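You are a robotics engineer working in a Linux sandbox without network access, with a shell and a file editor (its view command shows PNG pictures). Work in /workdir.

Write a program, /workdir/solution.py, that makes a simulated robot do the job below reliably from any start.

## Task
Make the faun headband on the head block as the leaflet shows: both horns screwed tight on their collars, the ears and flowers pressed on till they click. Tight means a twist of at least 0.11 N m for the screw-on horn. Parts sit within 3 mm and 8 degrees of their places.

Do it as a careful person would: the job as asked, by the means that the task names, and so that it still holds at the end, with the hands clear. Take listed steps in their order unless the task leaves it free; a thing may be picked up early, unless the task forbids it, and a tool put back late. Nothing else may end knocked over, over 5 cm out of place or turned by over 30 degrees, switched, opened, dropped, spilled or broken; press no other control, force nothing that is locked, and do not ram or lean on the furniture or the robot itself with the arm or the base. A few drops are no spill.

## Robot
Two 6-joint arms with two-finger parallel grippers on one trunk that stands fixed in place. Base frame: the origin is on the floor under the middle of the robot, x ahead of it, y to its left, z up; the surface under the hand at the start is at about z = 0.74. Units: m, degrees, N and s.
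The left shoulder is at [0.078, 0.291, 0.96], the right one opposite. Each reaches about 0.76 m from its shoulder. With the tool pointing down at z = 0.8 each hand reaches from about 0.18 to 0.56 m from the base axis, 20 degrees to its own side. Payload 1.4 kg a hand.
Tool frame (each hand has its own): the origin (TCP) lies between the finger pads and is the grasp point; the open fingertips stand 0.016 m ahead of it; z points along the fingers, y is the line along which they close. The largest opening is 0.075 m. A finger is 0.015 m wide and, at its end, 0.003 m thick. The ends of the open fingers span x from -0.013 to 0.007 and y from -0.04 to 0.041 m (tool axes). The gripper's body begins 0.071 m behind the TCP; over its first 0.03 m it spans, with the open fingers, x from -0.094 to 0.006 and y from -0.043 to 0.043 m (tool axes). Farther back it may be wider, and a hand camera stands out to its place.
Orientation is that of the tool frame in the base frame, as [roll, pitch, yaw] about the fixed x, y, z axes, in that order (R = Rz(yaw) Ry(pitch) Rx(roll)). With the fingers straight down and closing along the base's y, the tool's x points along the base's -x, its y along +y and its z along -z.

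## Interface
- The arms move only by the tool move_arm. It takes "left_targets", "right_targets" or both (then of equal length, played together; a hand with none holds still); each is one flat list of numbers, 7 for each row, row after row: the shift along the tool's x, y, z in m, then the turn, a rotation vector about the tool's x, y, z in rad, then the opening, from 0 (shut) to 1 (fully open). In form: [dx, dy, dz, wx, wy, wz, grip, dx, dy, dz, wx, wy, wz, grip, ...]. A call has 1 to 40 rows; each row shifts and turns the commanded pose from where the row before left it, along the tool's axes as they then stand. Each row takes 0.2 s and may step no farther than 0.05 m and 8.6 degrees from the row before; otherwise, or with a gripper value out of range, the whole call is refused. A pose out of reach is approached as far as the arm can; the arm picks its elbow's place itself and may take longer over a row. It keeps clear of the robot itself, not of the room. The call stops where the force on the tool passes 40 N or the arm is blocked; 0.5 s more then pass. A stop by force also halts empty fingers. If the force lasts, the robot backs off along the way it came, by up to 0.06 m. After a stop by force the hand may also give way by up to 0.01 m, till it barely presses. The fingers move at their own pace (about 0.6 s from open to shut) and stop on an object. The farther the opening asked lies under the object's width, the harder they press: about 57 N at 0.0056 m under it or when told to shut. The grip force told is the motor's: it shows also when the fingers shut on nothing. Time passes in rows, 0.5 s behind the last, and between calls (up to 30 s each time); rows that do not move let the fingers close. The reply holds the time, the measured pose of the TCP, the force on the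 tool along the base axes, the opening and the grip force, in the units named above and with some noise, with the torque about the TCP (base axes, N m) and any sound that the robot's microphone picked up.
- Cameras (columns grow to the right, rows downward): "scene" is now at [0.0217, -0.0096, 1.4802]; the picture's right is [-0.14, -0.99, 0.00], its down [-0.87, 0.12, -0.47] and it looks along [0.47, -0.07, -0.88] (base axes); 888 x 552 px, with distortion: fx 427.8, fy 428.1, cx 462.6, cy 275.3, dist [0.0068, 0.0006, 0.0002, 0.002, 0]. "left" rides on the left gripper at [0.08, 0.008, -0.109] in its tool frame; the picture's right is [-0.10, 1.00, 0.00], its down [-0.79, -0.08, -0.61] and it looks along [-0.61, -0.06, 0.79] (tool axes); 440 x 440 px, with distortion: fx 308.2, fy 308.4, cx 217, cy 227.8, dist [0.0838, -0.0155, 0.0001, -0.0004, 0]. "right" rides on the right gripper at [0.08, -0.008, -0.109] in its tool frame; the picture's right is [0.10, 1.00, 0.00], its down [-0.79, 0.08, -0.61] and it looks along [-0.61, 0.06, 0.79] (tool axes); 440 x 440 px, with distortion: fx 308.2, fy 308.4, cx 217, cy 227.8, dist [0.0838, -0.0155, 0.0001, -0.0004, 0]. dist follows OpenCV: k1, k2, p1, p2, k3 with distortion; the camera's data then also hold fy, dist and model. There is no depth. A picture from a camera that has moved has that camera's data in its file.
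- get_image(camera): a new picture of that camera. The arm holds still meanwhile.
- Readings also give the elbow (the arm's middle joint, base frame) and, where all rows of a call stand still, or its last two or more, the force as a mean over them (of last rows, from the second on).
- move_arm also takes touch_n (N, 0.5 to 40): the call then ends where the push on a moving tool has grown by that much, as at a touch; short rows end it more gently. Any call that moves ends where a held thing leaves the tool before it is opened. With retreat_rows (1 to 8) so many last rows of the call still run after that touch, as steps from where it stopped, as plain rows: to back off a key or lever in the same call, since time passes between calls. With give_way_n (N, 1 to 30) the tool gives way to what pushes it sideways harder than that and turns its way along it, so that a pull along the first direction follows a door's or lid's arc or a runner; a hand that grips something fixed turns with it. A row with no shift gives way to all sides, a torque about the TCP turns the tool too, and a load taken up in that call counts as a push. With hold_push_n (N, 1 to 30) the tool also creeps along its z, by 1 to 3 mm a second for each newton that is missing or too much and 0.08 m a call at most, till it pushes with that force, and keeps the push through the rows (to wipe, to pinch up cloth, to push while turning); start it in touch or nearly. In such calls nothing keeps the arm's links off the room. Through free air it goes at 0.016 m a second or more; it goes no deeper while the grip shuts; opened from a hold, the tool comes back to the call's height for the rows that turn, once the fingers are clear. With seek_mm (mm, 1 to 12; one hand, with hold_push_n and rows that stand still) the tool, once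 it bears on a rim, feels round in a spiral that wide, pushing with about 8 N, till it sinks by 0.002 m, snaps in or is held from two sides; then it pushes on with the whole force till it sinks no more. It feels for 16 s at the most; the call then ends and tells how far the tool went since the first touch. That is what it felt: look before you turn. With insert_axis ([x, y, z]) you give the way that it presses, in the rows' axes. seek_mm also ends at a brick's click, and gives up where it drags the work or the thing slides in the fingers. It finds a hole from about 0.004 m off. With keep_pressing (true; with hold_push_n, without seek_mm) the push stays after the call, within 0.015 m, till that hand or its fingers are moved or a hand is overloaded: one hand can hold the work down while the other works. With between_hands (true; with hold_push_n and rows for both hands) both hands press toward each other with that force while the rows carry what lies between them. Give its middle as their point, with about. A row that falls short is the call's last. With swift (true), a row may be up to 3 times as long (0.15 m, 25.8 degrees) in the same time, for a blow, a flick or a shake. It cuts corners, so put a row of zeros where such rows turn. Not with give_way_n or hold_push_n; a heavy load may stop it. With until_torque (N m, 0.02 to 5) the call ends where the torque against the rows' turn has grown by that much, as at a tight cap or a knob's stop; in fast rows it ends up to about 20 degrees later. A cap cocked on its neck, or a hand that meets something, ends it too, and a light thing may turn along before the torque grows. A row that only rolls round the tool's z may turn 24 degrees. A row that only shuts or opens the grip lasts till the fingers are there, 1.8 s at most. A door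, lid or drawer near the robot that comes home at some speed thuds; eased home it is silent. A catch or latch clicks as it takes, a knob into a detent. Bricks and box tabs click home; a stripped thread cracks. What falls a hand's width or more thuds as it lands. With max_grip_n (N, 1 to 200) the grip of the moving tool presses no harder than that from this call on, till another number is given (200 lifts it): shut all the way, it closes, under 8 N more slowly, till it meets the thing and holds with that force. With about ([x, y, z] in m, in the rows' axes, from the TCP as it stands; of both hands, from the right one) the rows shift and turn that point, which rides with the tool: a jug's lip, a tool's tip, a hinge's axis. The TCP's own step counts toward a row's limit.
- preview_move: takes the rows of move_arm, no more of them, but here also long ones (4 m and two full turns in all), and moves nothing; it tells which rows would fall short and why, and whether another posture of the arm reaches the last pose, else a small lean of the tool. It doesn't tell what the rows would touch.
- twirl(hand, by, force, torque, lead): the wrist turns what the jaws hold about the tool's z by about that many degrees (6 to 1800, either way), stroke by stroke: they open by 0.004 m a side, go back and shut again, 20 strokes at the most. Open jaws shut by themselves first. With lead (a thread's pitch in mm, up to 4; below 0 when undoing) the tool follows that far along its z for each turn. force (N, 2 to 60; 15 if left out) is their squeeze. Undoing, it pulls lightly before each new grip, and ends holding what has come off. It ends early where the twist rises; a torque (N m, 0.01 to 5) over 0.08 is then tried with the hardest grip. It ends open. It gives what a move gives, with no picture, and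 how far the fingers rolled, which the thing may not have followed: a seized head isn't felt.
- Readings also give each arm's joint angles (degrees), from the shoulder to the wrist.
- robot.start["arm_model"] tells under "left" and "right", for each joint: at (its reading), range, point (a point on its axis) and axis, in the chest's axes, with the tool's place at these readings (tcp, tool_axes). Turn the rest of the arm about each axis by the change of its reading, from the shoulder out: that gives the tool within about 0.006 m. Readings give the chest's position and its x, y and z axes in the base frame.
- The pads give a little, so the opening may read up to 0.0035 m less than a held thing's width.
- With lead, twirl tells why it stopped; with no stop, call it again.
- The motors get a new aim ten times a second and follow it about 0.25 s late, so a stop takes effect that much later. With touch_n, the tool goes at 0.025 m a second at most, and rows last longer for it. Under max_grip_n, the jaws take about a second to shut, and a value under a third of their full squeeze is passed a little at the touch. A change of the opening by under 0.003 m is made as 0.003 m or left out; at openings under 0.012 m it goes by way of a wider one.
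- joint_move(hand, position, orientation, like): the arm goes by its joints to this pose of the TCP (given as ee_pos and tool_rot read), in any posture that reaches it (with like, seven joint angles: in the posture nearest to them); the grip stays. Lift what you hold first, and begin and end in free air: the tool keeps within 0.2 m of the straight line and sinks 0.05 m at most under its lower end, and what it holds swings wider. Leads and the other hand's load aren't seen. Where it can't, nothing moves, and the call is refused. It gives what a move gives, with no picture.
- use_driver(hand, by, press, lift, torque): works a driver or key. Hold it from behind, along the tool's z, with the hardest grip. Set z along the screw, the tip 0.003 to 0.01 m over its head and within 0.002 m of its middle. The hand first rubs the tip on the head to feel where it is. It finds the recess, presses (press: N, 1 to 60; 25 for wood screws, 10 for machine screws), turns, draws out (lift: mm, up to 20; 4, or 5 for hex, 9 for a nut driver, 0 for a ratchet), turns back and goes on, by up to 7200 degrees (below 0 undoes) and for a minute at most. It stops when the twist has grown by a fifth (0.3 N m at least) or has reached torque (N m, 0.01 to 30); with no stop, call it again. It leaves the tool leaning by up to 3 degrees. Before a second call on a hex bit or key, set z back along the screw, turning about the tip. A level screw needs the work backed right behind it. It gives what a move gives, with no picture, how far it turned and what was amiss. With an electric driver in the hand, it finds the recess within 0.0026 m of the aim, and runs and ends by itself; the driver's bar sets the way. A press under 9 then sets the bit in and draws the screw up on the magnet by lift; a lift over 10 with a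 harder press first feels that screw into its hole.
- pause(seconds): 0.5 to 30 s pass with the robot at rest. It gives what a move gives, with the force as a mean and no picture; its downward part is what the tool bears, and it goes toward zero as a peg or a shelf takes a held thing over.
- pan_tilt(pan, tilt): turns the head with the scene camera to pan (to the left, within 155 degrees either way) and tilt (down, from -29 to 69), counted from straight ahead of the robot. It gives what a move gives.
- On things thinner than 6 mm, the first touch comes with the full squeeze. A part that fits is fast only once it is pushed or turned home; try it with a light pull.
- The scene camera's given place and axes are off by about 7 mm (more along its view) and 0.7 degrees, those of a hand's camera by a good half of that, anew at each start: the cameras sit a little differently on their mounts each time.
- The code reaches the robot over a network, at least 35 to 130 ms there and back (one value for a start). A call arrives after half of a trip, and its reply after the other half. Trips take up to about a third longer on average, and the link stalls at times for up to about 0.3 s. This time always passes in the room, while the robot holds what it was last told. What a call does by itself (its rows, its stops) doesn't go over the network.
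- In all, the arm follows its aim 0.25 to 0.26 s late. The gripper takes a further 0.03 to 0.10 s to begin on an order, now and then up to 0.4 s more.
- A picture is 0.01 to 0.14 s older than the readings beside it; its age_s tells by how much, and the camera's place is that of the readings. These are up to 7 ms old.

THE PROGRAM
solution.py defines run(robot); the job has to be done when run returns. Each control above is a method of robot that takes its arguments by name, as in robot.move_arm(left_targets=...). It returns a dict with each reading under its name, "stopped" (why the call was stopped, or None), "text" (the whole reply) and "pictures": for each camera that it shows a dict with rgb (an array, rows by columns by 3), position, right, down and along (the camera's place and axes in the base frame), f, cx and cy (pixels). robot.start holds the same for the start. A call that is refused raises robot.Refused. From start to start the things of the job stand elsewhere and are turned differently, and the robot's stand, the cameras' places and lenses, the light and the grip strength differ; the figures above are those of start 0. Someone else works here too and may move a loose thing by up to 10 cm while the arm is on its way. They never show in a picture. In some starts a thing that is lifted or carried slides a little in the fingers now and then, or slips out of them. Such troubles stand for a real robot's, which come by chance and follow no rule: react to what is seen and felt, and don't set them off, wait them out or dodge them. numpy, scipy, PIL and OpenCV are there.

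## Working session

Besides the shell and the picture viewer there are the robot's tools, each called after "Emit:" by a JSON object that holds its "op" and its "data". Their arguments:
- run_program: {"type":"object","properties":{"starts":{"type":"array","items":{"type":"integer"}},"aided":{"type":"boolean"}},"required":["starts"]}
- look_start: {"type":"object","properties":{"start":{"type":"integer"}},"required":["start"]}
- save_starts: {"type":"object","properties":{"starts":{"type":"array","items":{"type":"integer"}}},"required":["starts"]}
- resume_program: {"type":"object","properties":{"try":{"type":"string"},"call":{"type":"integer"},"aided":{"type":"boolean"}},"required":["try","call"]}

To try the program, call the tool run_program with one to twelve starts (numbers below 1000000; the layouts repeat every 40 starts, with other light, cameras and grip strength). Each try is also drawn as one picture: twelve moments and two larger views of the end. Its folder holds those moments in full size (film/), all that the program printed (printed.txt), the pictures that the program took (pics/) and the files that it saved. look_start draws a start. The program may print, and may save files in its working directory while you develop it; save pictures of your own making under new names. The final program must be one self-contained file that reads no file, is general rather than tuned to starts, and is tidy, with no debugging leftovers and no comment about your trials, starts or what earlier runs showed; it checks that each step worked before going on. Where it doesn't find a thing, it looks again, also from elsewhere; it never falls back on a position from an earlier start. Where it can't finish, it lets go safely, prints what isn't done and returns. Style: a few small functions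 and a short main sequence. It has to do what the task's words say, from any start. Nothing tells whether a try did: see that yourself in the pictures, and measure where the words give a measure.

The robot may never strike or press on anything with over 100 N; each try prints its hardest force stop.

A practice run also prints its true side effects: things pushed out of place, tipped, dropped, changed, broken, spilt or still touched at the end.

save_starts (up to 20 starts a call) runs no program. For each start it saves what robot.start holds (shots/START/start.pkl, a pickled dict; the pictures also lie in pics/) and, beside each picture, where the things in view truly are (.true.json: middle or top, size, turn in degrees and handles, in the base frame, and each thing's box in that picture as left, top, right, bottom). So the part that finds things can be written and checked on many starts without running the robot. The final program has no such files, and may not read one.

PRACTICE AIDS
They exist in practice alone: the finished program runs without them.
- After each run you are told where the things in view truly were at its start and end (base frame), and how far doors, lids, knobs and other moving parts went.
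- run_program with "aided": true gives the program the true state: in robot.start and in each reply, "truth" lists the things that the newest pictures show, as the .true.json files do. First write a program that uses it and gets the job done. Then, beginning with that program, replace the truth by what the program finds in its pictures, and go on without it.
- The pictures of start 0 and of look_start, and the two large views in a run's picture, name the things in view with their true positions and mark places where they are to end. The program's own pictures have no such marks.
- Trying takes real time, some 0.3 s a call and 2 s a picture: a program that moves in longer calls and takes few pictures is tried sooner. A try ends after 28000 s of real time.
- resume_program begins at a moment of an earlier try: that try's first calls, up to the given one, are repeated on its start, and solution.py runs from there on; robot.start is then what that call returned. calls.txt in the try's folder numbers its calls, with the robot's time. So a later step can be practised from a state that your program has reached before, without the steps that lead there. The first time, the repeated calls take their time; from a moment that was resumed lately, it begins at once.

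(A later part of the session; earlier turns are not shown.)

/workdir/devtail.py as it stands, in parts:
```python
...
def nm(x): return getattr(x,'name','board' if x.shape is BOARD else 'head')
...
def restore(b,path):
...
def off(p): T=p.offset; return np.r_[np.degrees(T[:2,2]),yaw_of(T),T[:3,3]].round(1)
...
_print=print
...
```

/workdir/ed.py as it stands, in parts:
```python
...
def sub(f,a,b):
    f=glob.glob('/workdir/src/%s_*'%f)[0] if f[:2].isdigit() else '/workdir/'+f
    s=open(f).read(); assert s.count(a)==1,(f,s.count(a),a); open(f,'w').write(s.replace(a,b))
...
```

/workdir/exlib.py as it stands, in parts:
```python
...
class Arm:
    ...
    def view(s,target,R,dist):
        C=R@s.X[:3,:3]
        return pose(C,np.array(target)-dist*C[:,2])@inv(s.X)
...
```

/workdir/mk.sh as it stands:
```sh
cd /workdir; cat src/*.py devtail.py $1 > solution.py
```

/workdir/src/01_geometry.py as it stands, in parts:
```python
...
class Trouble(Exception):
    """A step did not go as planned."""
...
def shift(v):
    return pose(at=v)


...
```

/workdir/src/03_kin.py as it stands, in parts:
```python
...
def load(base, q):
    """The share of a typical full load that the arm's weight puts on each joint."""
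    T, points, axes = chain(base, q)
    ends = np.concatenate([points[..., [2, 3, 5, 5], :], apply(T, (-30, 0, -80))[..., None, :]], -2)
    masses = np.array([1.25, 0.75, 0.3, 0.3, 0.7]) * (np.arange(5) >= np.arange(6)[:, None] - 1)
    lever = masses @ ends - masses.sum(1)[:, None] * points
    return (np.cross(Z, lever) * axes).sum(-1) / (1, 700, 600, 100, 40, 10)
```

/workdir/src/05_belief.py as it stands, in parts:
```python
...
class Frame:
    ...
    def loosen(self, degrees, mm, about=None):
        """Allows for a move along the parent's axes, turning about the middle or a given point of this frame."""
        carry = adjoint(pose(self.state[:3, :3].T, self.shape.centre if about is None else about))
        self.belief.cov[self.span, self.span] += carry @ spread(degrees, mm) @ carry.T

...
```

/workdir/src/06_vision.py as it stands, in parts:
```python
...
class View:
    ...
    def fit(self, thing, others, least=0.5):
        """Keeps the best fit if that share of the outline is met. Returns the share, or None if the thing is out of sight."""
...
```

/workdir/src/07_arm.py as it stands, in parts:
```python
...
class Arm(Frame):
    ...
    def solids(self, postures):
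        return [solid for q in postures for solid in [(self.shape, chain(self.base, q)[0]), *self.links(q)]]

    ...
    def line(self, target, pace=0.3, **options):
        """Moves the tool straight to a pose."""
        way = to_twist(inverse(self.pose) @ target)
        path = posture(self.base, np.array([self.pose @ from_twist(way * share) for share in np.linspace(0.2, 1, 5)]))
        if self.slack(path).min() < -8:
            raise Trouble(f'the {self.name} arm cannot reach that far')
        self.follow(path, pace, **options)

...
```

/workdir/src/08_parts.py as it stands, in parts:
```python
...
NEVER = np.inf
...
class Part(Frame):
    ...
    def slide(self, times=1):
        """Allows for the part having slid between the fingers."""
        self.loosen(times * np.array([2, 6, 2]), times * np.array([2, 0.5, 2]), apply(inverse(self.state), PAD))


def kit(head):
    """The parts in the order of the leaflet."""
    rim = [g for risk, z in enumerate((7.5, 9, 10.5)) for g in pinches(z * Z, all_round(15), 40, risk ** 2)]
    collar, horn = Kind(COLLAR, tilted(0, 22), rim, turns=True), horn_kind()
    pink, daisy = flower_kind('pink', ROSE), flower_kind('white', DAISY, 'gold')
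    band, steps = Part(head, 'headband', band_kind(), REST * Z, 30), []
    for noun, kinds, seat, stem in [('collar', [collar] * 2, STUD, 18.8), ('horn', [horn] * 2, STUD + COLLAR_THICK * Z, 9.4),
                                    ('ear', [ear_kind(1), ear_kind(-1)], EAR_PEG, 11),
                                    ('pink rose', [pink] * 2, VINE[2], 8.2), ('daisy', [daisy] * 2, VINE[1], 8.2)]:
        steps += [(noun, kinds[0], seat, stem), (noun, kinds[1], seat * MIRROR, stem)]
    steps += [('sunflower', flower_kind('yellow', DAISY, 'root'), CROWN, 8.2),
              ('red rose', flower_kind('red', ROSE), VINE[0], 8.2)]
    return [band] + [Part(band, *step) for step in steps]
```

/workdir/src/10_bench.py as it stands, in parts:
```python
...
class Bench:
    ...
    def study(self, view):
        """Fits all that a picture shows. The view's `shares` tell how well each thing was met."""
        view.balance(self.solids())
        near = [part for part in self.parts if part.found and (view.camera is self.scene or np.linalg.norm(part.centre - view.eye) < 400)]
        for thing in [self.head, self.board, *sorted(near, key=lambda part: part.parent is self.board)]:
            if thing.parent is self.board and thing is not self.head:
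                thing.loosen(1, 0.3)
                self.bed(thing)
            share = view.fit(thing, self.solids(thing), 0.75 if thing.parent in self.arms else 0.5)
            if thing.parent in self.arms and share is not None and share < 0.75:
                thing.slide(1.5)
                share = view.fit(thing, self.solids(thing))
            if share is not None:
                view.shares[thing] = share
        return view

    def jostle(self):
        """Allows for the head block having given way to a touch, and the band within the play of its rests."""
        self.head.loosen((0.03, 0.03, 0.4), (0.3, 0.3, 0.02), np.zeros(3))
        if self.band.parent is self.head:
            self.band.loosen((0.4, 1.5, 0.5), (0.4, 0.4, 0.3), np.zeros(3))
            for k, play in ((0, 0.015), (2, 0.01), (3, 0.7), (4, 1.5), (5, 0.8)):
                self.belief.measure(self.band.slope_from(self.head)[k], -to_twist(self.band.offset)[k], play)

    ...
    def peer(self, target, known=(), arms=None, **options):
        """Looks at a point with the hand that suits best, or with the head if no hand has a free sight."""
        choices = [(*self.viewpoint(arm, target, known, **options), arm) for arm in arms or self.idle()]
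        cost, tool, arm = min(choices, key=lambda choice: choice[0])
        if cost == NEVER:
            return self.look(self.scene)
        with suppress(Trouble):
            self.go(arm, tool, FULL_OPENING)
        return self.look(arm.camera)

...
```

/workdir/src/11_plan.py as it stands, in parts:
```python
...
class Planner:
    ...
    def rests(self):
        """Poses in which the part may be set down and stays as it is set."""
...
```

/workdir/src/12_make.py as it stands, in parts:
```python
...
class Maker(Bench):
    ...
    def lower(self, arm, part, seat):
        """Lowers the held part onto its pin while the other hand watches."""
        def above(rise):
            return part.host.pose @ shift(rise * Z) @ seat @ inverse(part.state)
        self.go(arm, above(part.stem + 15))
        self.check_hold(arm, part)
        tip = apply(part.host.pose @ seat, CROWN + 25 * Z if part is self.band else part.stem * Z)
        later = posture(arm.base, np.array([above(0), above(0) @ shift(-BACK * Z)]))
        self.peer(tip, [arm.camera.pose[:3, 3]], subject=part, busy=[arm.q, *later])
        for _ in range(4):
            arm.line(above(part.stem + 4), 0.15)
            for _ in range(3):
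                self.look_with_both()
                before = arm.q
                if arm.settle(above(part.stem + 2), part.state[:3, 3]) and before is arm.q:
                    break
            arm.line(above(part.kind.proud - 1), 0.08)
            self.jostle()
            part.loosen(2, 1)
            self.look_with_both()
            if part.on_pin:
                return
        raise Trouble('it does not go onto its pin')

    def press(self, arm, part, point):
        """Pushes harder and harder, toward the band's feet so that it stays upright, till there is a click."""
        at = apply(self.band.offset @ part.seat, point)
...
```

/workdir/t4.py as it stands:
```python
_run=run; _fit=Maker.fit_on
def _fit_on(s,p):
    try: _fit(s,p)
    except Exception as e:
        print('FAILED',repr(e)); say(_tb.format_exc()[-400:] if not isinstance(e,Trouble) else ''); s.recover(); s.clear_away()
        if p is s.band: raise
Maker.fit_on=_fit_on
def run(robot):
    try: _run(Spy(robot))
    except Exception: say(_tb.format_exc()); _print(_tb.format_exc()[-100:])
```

View /workdir/v/m.png

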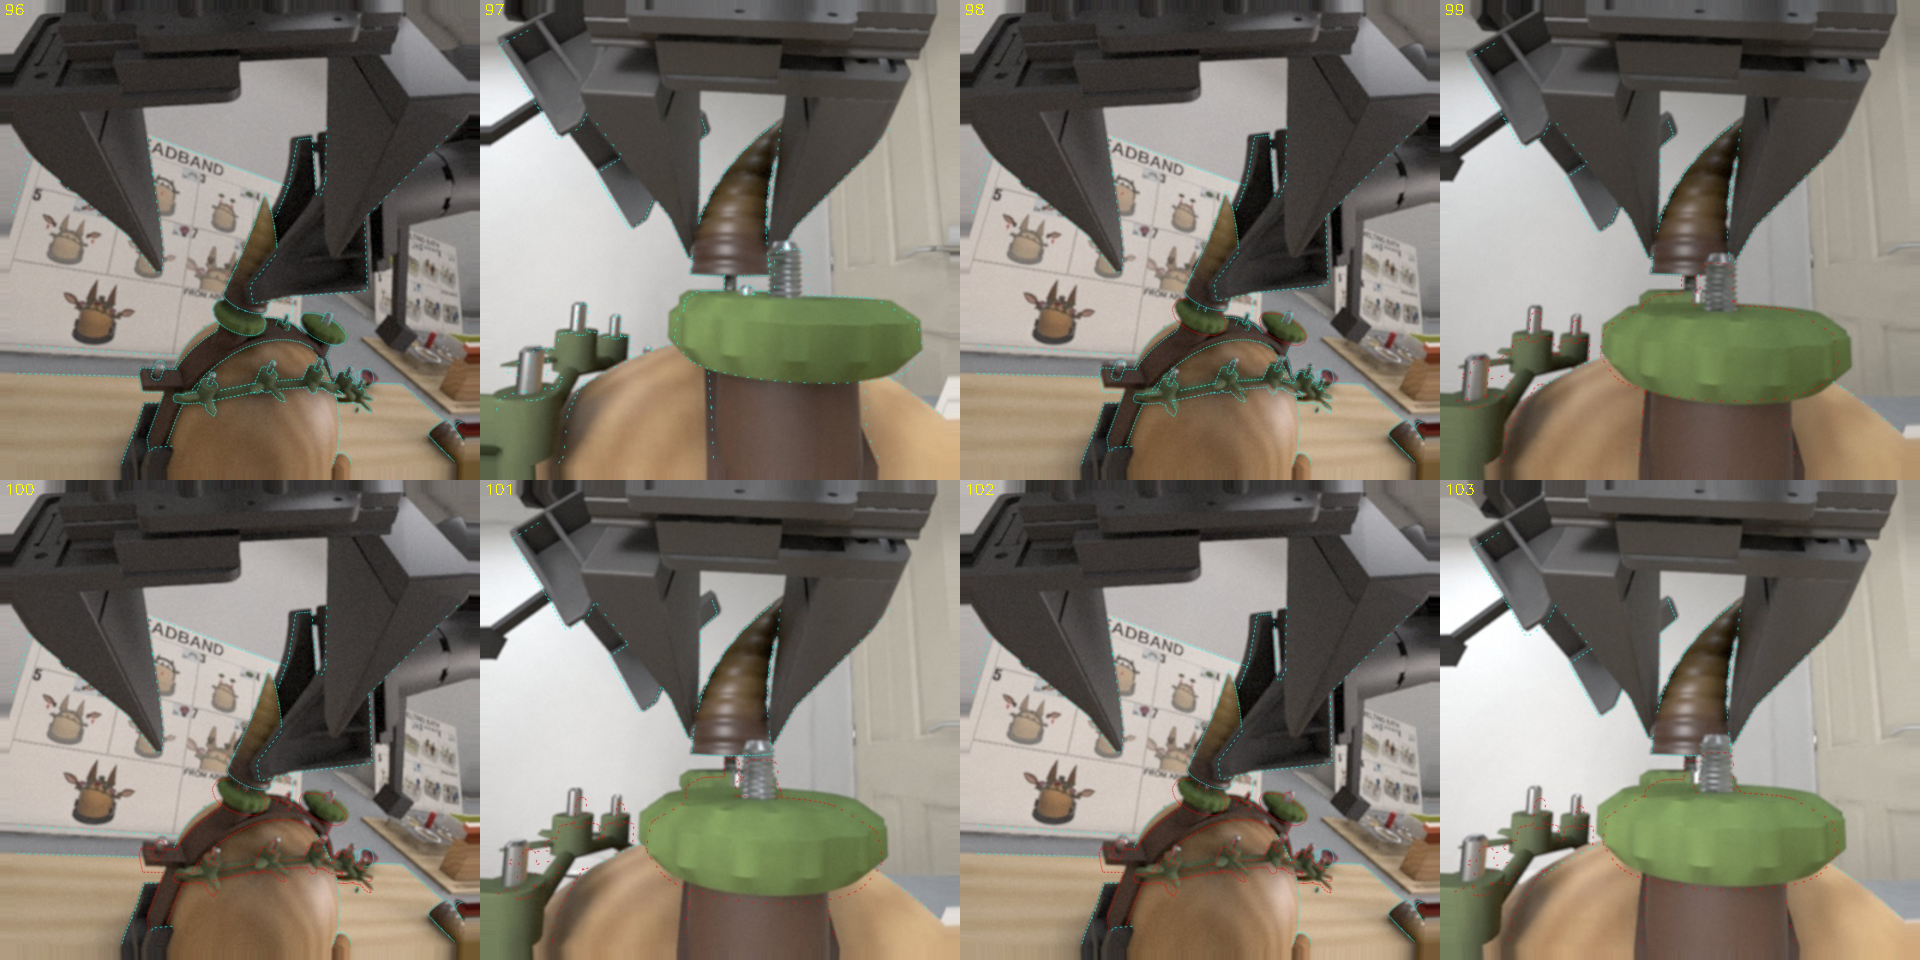

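```bash
cd /workdir && cat ed.py lib.py && python - <<'E'
from ed import *
sub('10','''            share = view.fit(thing, self.solids(thing), 0.75 if thing.parent in self.arms else 0.5)
            if thing.parent in self.arms and share is not None and share < 0.75:
                thing.slide(1.5)
                share = view.fit(thing, self.solids(thing))
''','''            least = 0.75 if thing.parent in self.arms else 0.65 if self.head in (thing, thing.parent) else 0.5
            share = view.fit(thing, self.solids(thing), least)
            if share is not None and share < least and least > 0.5:
                (thing.slide if thing.parent in self.arms else self.jostle)(1.5)
                share = view.fit(thing, self.solids(thing))
''')
sub('10','''    def jostle(self):
        """Allows for the head block having given way to a touch, and the band within the play of its rests."""
        self.head.loosen((0.03, 0.03, 0.4), (0.3, 0.3, 0.02), np.zeros(3))
        if self.band.parent is self.head:
            self.band.loosen((0.4, 1.5, 0.5), (0.4, 0.4, 0.3), np.zeros(3))
''','''    def jostle(self, times=1):
        """Allows for the head block having given way to a touch, and the band within the play of its rests."""
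        self.head.loosen(*times * np.array([(0.03, 0.03, 0.4), (0.3, 0.3, 0.02)]), np.zeros(3))
        if self.band.parent is self.head:
            self.band.loosen(*times * np.array([(0.4, 1.5, 0.5), (0.4, 0.4, 0.3)]), np.zeros(3))
''')
E
cat > q1.py <<'E'
from lib import *
from lib import _print
import glob
run=sys.argv[1]; d=sorted(glob.glob('/workdir/runs/%s*'%run),key=len)[0]
class R: pass
r=R(); r.start=pickle.load(open(d+'/rec.pkl','rb')); r.Refused=RuntimeError
b=Maker(r)
for n in sys.argv[2:]:
    v=restore(b,f'{d}/lk{n}.pkl'); o=off(b.band); b.study(v)
    _print(n,{nm(t):round(float(x),2) for t,x in v.shares.items()},o,off(b.band),[off(p) for p in b.parts if p.parent in b.arms])
E
python q1.py 023_start2 69 70 77 78; python q1.py 023_start3 93 97 98 99 100 101 103 104
```

```text
import glob
def sub(f,a,b):
    f=glob.glob('/workdir/src/%s_*'%f)[0] if f[:2].isdigit() else '/workdir/'+f
    s=open(f).read(); assert s.count(a)==1,(f,s.count(a),a); open(f,'w').write(s.replace(a,b))
def between(f,a,b,new):
    f=glob.glob('/workdir/src/%s_*'%f)[0] if f[:2].isdigit() else '/workdir/'+f
    s=open(f).read(); assert s.count(a)==1,(f,s.count(a),a); i=s.index(a); j=s.index(b,i+1) if b else len(s); open(f,'w').write(s[:i]+new+s[j:])
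import glob,pickle,sys,time,os
exec(''.join(open(f).read() for f in sorted(glob.glob('/workdir/src/*.py')))+open('/workdir/devtail.py').read())
DEV.out='/workdir/v'
def rundir(r): return sorted(glob.glob('/workdir/runs/%s*'%r),key=len)[0]
def records(r):
    f=open(rundir(r)+'/rec.pkl','rb'); out=[]
    while True:
        try: out.append(pickle.load(f))
        except EOFError: return out
class Replay:
    Refused=RuntimeError
    def __init__(s,r,first=0): s.rec=records(r); s.start=s.rec[0]; s.k=first
    def __getattr__(s,name):
        def f(**kw):
            s.k+=1; n,k,r=s.rec[s.k]; assert n==name,(s.k,n,name); return r
        return f
def at_call(r,call):
    """the state at the last look before this call, after studying it"""
    import re
    n=[int(m[2]) for m in re.finditer(r' c(\d+)\]  pic(\d+)',open(rundir(r)+'/log.txt').read()) if int(m[1])<=call][-1]
    b=Maker(Replay(r)); v=restore(b,f'{rundir(r)}/lk{n}.pkl'); return b,v,n
def named(b,name): return [p for p in b.parts if p.name==name][0]
print=_print
69 {'head': 0.8, 'board': 0.57, 'headband': 0.88, 'left collar': 0.73, 'right collar': 0.77} [ 2.6 -0.1 -0.2 -0.3  0.7 -0. ] [ 0.  -0.1 -0.  -0.2  0.6 -0.3] [array([  2.6,   0.2, 119.6,   7.2,  -0.5,  21. ])]
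70 {'head': 0.89, 'board': 0.89, 'headband': 0.9, 'left collar': 0.98, 'right collar': 0.95, 'red rose': 0.65} [ 2.6 -0.1 -0.2 -0.3  0.7 -0. ] [-0.   0.   0.  -0.3  0.5 -0.1] [array([  2.6,   0.3, 119.5,   8.3,  -1.8,  20.4])]
77 {'head': 0.79, 'board': 0.58, 'headband': 0.84, 'left collar': 0.88, 'right collar': 0.85} [ 3.  -0.  -0.1 -0.4  0.7  0.1] [-0.8 -0.1 -0.  -0.1  0.7 -0.1] [array([  3.8,   0.1, 120. ,   8.5,  -0.8,  21.3])]
78 {'head': 0.92, 'board': 0.9, 'headband': 0.9, 'left collar': 0.93, 'right collar': 0.96, 'red rose': 0.6} [ 3.  -0.  -0.1 -0.4  0.8  0.1] [ 0.2 -0.  -0.  -0.2  0.4 -0.1] [array([  2.8,   0. , 119.6,   6. ,  -0.3,  21.2])]
93 {'head': 0.64, 'board': 0.88, 'headband': 0.63, 'left collar': 0.68, 'right collar': 0.61, 'left horn': 0.81} [ 0.2 -0.1 -0.2  0.2  0.4 -0.4] [ 0.4 -0.2 -0.1 -0.3  0.1 -0.4] [array([-0.5,  1. , -1.8,  1. ,  0.4, 10.5])]
97 {'head': 0.81, 'headband': 0.64, 'left collar': 0.49, 'right collar': 0.29, 'left horn': 0.8} [ 0.1 -0.7 -0.1  0.   0.  -0.2] [-0.  -0.7 -0.  -0.4  0.   0.5] [array([-0.1,  1.5, -2.4,  1.3, -0.9,  7.1])]
98 {'head': 0.86, 'board': 0.97, 'headband': 0.75, 'left collar': 0.7, 'right collar': 0.69, 'left horn': 0.71} [ 0.2 -0.8 -0.1  0.   0.1 -0.3] [ 0.8 -1.3 -0.1  0.2 -0.3  0.3] [array([-2.7,  2. , -0.1, -0.6,  0.5,  8.9])]
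99 {'head': 0.86, 'headband': 0.47, 'left collar': 0.62, 'right collar': 0.52, 'left horn': 0.81} [ 0.1 -0.8 -0.2  0.1  0.1 -0.2] [ 0.1 -1.1  0.3  0.1 -0.   0.1] [array([-0.2,  0.6, -2.6,  2.2,  2.1,  9.2])]
100 {'head': 0.84, 'board': 0.98, 'headband': 0.63, 'left collar': 0.73, 'right collar': 0.32, 'left horn': 0.77} [ 0.1 -0.8 -0.2  0.1  0.1 -0.2] [ 0.7 -1.9 -0.   0.4 -0.4  0.6] [array([-3.1,  3.1, -0.4, -2.4,  1.4, 10.1])]
101 {'head': 0.88, 'headband': 0.36, 'left collar': 0.13, 'right collar': 0.41, 'left horn': 0.71} [ 0.1 -0.8 -0.2  0.1  0.1 -0.2] [ 0.1 -0.5 -0.1  0.1  0.  -0.2] [array([-1.2,  2.4, -0. , -0.1, -0.8, 11.5])]
103 {'head': 0.79, 'headband': 0.4, 'left collar': 0.18, 'right collar': 0.3, 'left horn': 0.79} [ 0.1 -0.8 -0.3  0.1  0.1 -0.2] [ 0.1 -0.5 -0.1  0.1  0.1 -0.2] [array([-0.5, -0.4,  0.1,  1.2, -1.2, 11.3])]
104 {'head': 0.9, 'board': 0.96, 'headband': 0.66, 'left collar': 0.64, 'right collar': 0.78, 'left horn': 0.78} [ 0.1 -0.7 -0.1  0.1  0.  -0.2] [ 1.1 -2.  -0.1  0.4 -0.4  0.8] [array([-2. ,  1.6, -0.5, -1.9,  1.1,  9.5])]
```

```bash
cd /workdir && for s in 0 1 2 3 4 5 6 7 9 10 11 13; do echo "== $s: $(grep -E "^\[.*\] (LOWER|   off|.*PRINT .*pin)" runs/023_start$s/log.txt | sed -E 's/^\[[^]]*\] +//; s/ band .*//' | awk '/^off/{gsub(/[][]/," "); printf "(%s,%s,%s) ",$5,$6,$7; next} /^LOWER/{printf "%s%s | ",substr($2,1,1),substr($3,1,3); next} {printf "FAIL "}' | cut -c1-900)"; done
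```

```text
== 0: (-1.6,1.2,33.7) (-0.1,0.8,30.9) (-0.7,0.3,31.2) (0.7,-0.5,-0.1) hNon | (-2.2,0.7,21.3) (1.1,-0.7,21.3) (-0.1,-0.3,21.3) (-0.2,1.1,1.4) lcol | (0.,1.5,22.1) (1.4,-0.2,21.4) (0.1,0.,21.2) (0.7,0.5,0.6) rcol | (1.,0.6,14.6) (-0.8,-0.5,10.9) (-3.,0.,11.6) (-0.1,-0.3,6.6) rhor | 
== 1: (-1.2,-0.3,35.2) (-0.9,0.5,32.7) (-0.5,0.7,31.7) (-0.3,-1.1,5.5) hNon | (-0.3,-1.3,21.3) (0.4,0.3,20.5) (0.3,-0.5,0.4) lcol | (-0.,-0.1,23.2) (0.,-0.1,21.1) (0.7,-1.3,0.1) rcol | (-1.1,-1.9,10.4) (0.1,0.2,10.5) (0.4,-0.3,6.5) rhor | FAIL 
== 2: (-0.2,0.5,35.4) (0.1,0.6,31.6) (0.1,0.5,31.5) (-0.4,0.2,-0.4) hNon | (1.9,-0.3,21.6) (-0.4,0.7,21.2) (0.4,-0.2,21.) (0.7,0.3,4.4) lcol | (1.,-0.6,20.1) (0.1,0.7,20.1) (0.1,0.6,20.1) (3.1,3.1,20.6) (2.3,-1.8,20.7) (-0.,-1.4,19.6) (-0.6,-1.2,19.5) (6.5,1.9,20.3) (-0.2,-0.7,21.2) (-0.3,0.2,19.9) (8.7,3.4,20.) (0.6,-0.2,21.) (6.9,3.6,20.1) FAIL (-0.6,-1.4,18.7) (-0.4,0.7,21.3) (-0.1,0.1,21.3) (0.7,0.1,1.1) rcol | (0.4,-1.,12.1) (0.5,1.5,11.1) (0.2,0.2,10.3) (-0.,0.3,6.4) lhor | FAIL 
== 3: (-0.8,0.5,31.4) (-0.1,0.,31.7) (-0.4,-0.2,-0.2) hNon | (2.,0.9,23.5) (-0.3,-0.4,21.2) (0.7,-0.2,1.2) lcol | (-1.5,-0.2,19.8) (0.6,-0.6,20.4) (-0.1,0.4,1.) rcol | (0.4,-1.6,9.8) (0.9,-0.6,10.6) (1.3,2.1,11.) (-0.2,3.9,7.6) (1.1,1.6,9.8) (-0.2,-0.2,11.4) (-0.,0.4,11.8) (-1.9,3.2,9.4) (0.1,0.1,10.) (0.5,1.3,11.8) (-0.3,1.6,10.3) (-0.4,3.6,8.9) (-1.8,-4.5,10.9) (-1.3,-1.1,8.5) (0.2,-0.6,10.3) (1.8,-1.8,9.5) FAIL (-2.8,-0.3,12.1) (0.3,-0.4,12.3) (1.,-0.8,8.6) (0.1,-0.2,8.8) (0.5,-0.8,11.1) (1.3,-0.4,10.) (-0.,0.7,7.1) lhor | (0.5,-0.2,12.4) (0.4,0.1,10.) (0.1,-0.3,9.7) 
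== 4: (-3.8,0.9,32.) (0.1,0.3,31.) (-0.8,0.2,-0.4) hNon | (1.3,0.1,22.7) (-0.7,-0.4,21.) (-0.1,-0.3,20.3) (2.9,6.8,22.4) (-0.2,1.7,22.5) (0.7,-1.1,22.1) (-1.3,-0.7,19.4) (10.8,3.5,19.5) (-0.7,1.,20.3) (1.,-0.2,20.4) (0.6,0.1,20.3) (8.5,9.1,21.1) (-0.,0.7,22.3) (0.,-0.4,20.7) (0.1,0.2,0.9) lcol | (-2.,-1.,21.8) (0.8,0.6,20.5) (0.1,0.2,20.5) (-0.7,-0.9,1.) rcol | (-2.2,-0.9,7.8) (0.4,0.2,10.6) (0.1,-1.8,11.7) (0.,0.3,6.6) rhor | FAIL 
== 5: (-2.1,0.3,32.7) (0.9,0.5,32.) (-0.3,-0.1,31.8) (-0.3,-0.1,-0.1) hNon | (1.5,-1.8,22.1) (-0.3,-0.1,20.3) (1.,0.3,1.2) lcol | (1.2,-1.6,21.5) (0.1,0.4,20.7) (-0.1,-0.6,21.2) (2.4,-8.2,19.3) (-0.1,-0.9,19.2) (0.,0.3,20.9) (-0.,-0.8,21.5) (0.9,-0.6,1.2) rcol | (-2.5,1.6,12.8) (1.5,-1.,11.9) (-0.,-0.2,12.) (-0.2,0.8,6.7) lhor | FAIL (-0.5,0.8,24.9) (-0.4,0.7,24.9) (-0.4,0.6,25.1) (-0.1,0.3,11.5) (-1.1,-1.9,15.6) (-1.,-2.4,17.3) (-3.,-2.8,14.8) (-3.9,-4.4,12.4) (-3.6,-7.4,18.5) (-2.5,-4.3,14.9) (-2.8,-4.6,16.4) (-2.2,-5.4,13.9) (-4.6,-6.3,20.9) (-3.,-5.1,17.3) (-1.8,-5.5,17.2) (-4.3,-3.3,12.3) FAIL (0.8,0.2,13.7) (-0.3,-1.,11.1) (-2.6,3.3,11.8) (-4.7,4.9,8.4) (-5.8,-0.8,21.5) (-3.2,1.8,13.8) (-2.9,3.8,13.7) (-3.7,3.2,8.8) (-5.3,3.3,19.) (-5.2,2.8,13.9) (-4.3,4.9,14.) (-5.2,5.5,8.) (-2.2,0.7,17.5) (-3.8,4.6,13.1) (-4.6,3.5,10.8) (-4.5,2.8,9.) FAIL (-4.4,1.8,23.3) (-4.3,3.4,23.7) (-5.8,4.9,23.9)
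== 6: (-0.6,0.6,34.4) (-0.2,0.3,31.5) (0.2,-0.1,-0.2) hNon | (1.2,0.2,21.6) (-0.3,0.4,20.6) (1.,0.4,3.2) lcol | (-1.4,-1.3,22.8) (0.5,-0.3,21.2) (0.1,0.4,0.9) rcol | (-0.7,-0.8,11.7) (0.1,-0.,12.7) (0.7,-0.8,11.1) (0.4,0.6,6.7) lhor | (0.5,-0.3,12.5) (0.6,-0.1,9.4) (-1.7,0.7,10.7) (0.4,-0.2,3.7) ldai | 
== 7: (-1.8,0.,33.2) (0.4,-0.3,32.1) (0.7,0.2,-0.2) hNon | (0.9,0.7,25.5) (-0.,0.2,20.4) (-0.1,-0.,20.7) (0.1,1.,0.8) lcol | (0.9,-0.8,25.3) (-0.4,0.4,21.3) (1.1,0.,1.1) rcol | (-1.1,-0.1,12.4) (0.2,0.6,11.7) (-0.3,0.1,11.7) (-0.7,0.4,6.5) lhor | 
== 9: (0.8,0.7,33.7) (-0.4,-0.1,31.3) (0.,-0.6,-0.) hNon | (1.6,1.2,20.9) (0.5,-0.2,20.4) (0.7,-0.2,0.5) lcol | (2.1,0.1,24.8) (-0.3,-1.4,22.1) (0.3,-0.1,21.3) (1.,0.8,0.7) rcol | (0.3,0.5,11.1) (1.,-1.,8.4) (-0.1,1.3,9.7) (0.1,-0.2,11.1) (-0.3,0.3,10.8) (0.,0.2,6.5) lhor | 
== 10: (-3.2,1.1,29.1) (0.5,0.7,32.1) (0.,0.1,31.9) (0.3,-0.1,0.5) hNon | (-2.7,-1.7,22.8) (-0.3,0.5,21.1) (-0.4,-0.5,0.8) lcol | (-0.7,-1.4,17.9) (-1.6,0.3,19.3) (-0.1,0.3,21.7) (-0.1,-1.1,0.5) rcol | (-0.3,-0.2,10.) (1.1,-0.2,13.1) (-0.4,0.4,10.9) (0.1,-0.1,6.7) lhor | FAIL 
== 11: (-2.1,0.4,30.9) (0.5,0.5,30.9) (-0.3,-1.,0.4) hNon | (0.2,0.,21.5) (0.4,-0.3,0.8) lcol | (0.1,-0.6,21.3) (-0.8,-0.7,1.) rcol | (-1.,-0.1,11.5) (0.2,-0.3,10.8) (0.7,1.1,7.) lhor | 
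== 13: (-1.,0.5,33.1) (-0.5,0.4,31.4) (0.5,0.7,-0.1) hNon | (-0.,-2.2,26.2) (0.7,0.8,20.3) (-0.1,-0.7,20.5) (-0.,-1.1,0.8) lcol | (-1.1,0.8,23.1) (0.8,-0.2,21.6) (0.4,-0.2,20.6) (-0.5,0.6,1.2) rcol | (-2.4,-0.4,13.8) (0.6,0.4,11.2) (0.,-0.1,11.2) (-0.4,-0.1,6.9) lhor | 
```

```bash
cd /workdir && python - <<'E'
from ed import *
sub('12','''            if part.on_pin:
                return
        raise Trouble('it does not go onto its pin')
''','''            if part.on_pin:
                return
            arm.line(shift(6 * Z) @ arm.pose, 0.15)
            self.jostle()
        raise Trouble('it does not go onto its pin')
''')
sub('08',"STUD, 18.8)","STUD, 19.5)")
sub('10',"cost, tool, arm = min(choices, key=lambda choice: choice[0])","cost, tool, arm = min(choices, key=lambda choice: choice[0], default=(NEVER, None, None))")
E
sh mk.sh t4.py && python -c "import solution"
```

```text
(no output)
```

Emit:
{"op": "run_program", "data": {"starts": [2,7], "aided": true}}

```text
start 2: the program ran to its end; ended at 7709 s after 4655 calls; force stops 0; side effects: none; picture: runs/024_start2/film.png
truly, at the start (base frame, m): vine headband middle [0.564, 0.419, 0.811], turned -143.0 degrees; moss collar middle [0.4, -0.343, 0.754], turned -96.0 degrees; moss collar middle [0.598, -0.101, 0.754], turned 73.0 degrees; screw-on horn middle [0.574, -0.249, 0.761], turned -119.0 degrees; left faun ear middle [0.574, 0.229, 0.754], turned -31.0 degrees; screw-on horn middle [0.363, -0.149, 0.761], turned 126.0 degrees; right faun ear middle [0.493, -0.127, 0.754], turned -166.0 degrees; red rose middle [0.606, -0.014, 0.761], turned -179.0 degrees; white daisy middle [0.354, 0.083, 0.761], turned -134.0 degrees; white daisy middle [0.626, -0.27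, 0.752], turned -81.0 degrees; pink rose middle [0.382, -0.047, 0.761], turned -68.0 degrees; pink rose middle [0.494, -0.226, 0.761], turned 149.0 degrees; yellow sunflower middle [0.469, 0.275, 0.761], turned -70.0 degrees; head block middle [0.48, 0.075, 0.824], turned -90.0 degrees; headband board middle [0.48, 0.075, 0.754], turned -90.0 degrees; dial thermometer middle [0.588, -0.455, 0.801], turned -90.0 degrees
truly, at the end (base frame, m): vine headband middle [0.461, 0.075, 0.855], turned -90.0 degrees; moss collar middle [0.48, 0.034, 0.907], turned -32.0 degrees; moss collar middle [0.479, 0.116, 0.907], turned -94.0 degrees; screw-on horn middle [0.486, 0.034, 0.949], turned -92.0 degrees; left faun ear middle [0.455, 0.217, 0.756], turned -86.0 degrees; screw-on horn middle [0.485, 0.116, 0.949], turned -90.0 degrees; right faun ear middle [0.482, -0.04, 0.88], turned -87.0 degrees; red rose middle [0.433, 0.074, 0.913], turned -146.0 degrees; white daisy middle [0.436, 0.04, 0.907], turned 137.0 degrees; white daisy middle [0.436, 0.108, 0.907], turned -111.0 degrees; pink rose middle [0.445, 0.14, 0.89], turned -146.0 degrees; pink rose middle [0.446, 0.008, 0.89], turned 101.0 degrees; yellow sunflower middle [0.507, 0.221, 0.76], turned -38.0 degrees; dial thermometer middle [0.588, -0.455, 0.801], turned -90.0 degrees; filling funnel middle [0.588, -0.55, 0.808], turned -90.0 degrees
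left collar: it is not where it was
left ear: the fingers missed it
left ear: the fingers missed it
left ear: the fingers missed it
left ear: it does not go onto its pin
left ear: it does not go onto its pin
left ear: it does not go onto its pin
left ear: it does not go onto its pin
left ear: it does not go onto its pin
left ear: it does not go onto its pin
FAILED Trouble('the left ear could not be fitted')
left pink rose: it does not go onto its pin
left pink rose: it does not go onto its pin
left pink rose: it does not go onto its pin
right pink rose: it does not go onto its pin
left daisy: it does not go onto its pin
left daisy: the right arm cannot reach that far
left daisy: the right arm was stopped: stopped in row 13 (right hand): the arm was blocked; the commanded pose is now the measured one
right daisy: it is not where it was
right daisy: it is not where it was
right daisy: it is not where it was
sunflower: it does not go onto its pin
sunflower: it does not go onto its pin
sunflower: it does not go onto its pin
sunflower: it does not go onto its pin
sunflower: it does not go onto its pin
sunflower: it does not go onto its pin
sunflower: it does not go onto its pin
sunflower: it does not go onto its pin
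sunflower: it does not go onto its pin
FAILED Trouble('the sunflower could not be fitted')
The faun headband is made.

start 7: the program ran to its end; ended at 3452 s after 1592 calls; force stops 0; side effects: none; picture: runs/024_start7/film.png
truly, at the start (base frame, m): vine headband middle [0.435, 0.368, 0.815], turned -146.0 degrees; moss collar middle [0.607, -0.181, 0.754], turned 61.0 degrees; moss collar middle [0.33, -0.094, 0.75], turned 2.0 degrees; screw-on horn middle [0.505, -0.043, 0.761], turned 101.0 degrees; left faun ear middle [0.329, 0.236, 0.75], turned 81.0 degrees; screw-on horn middle [0.507, -0.192, 0.761], turned -168.0 degrees; right faun ear middle [0.384, -0.175, 0.754], turned -177.0 degrees; red rose middle [0.465, -0.242, 0.761], turned 6.0 degrees; white daisy middle [0.353, 0.512, 0.761], turned -168.0 degrees; white daisy middle [0.348, -0.024, 0.761], turned 144.0 degrees; pink rose middle [0.606, 0.255, 0.761], turned -21.0 degrees; pink rose middle [0.45, -0.03, 0.761], turned -96.0 degrees; yellow sunflower middle [0.527, 0.506, 0.761], turned 124.0 degrees; filling funnel middle [0.588, -0.5, 0.808], turned -90.0 degrees; head block middle [0.48, 0.125, 0.824], turned -90.0 degrees; cup rack middle [0.7, -0.47, 0.783], turned -90.0 degrees
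truly, at the end (base frame, m): vine headband middle [0.464, 0.131, 0.855], turned -95.0 degrees; moss collar middle [0.479, 0.089, 0.907], turned -111.0 degrees; moss collar middle [0.486, 0.171, 0.907], turned 90.0 degrees; screw-on horn middle [0.492, 0.17, 0.949], turned -95.0 degrees; left faun ear middle [0.492, 0.244, 0.88], turned -94.0 degrees; screw-on horn middle [0.485, 0.088, 0.949], turned -95.0 degrees; right faun ear middle [0.473, 0.016, 0.88], turned -97.0 degrees; red rose middle [0.436, 0.134, 0.913], turned 13.0 degrees; white daisy middle [0.442, 0.167, 0.907], turned -142.0 degrees; white daisy middle [0.436, 0.1, 0.907], turned -147.0 degrees; pink rose middle [0.454, 0.198, 0.89], turned -3.0 degrees; pink rose middle [0.443, 0.067, 0.89], turned -88.0 degrees; yellow sunflower middle [0.483, 0.13, 0.919], turned 65.0 degrees; filling funnel middle [0.588, -0.5, 0.808], turned -90.0 degrees
right horn: the right arm was stopped: stopped in row 7 (right hand): the held thing left the tool; the commanded pose is now the measured one
left pink rose: it is not where it was
right pink rose: the right arm cannot reach that far
The faun headband is made.
```

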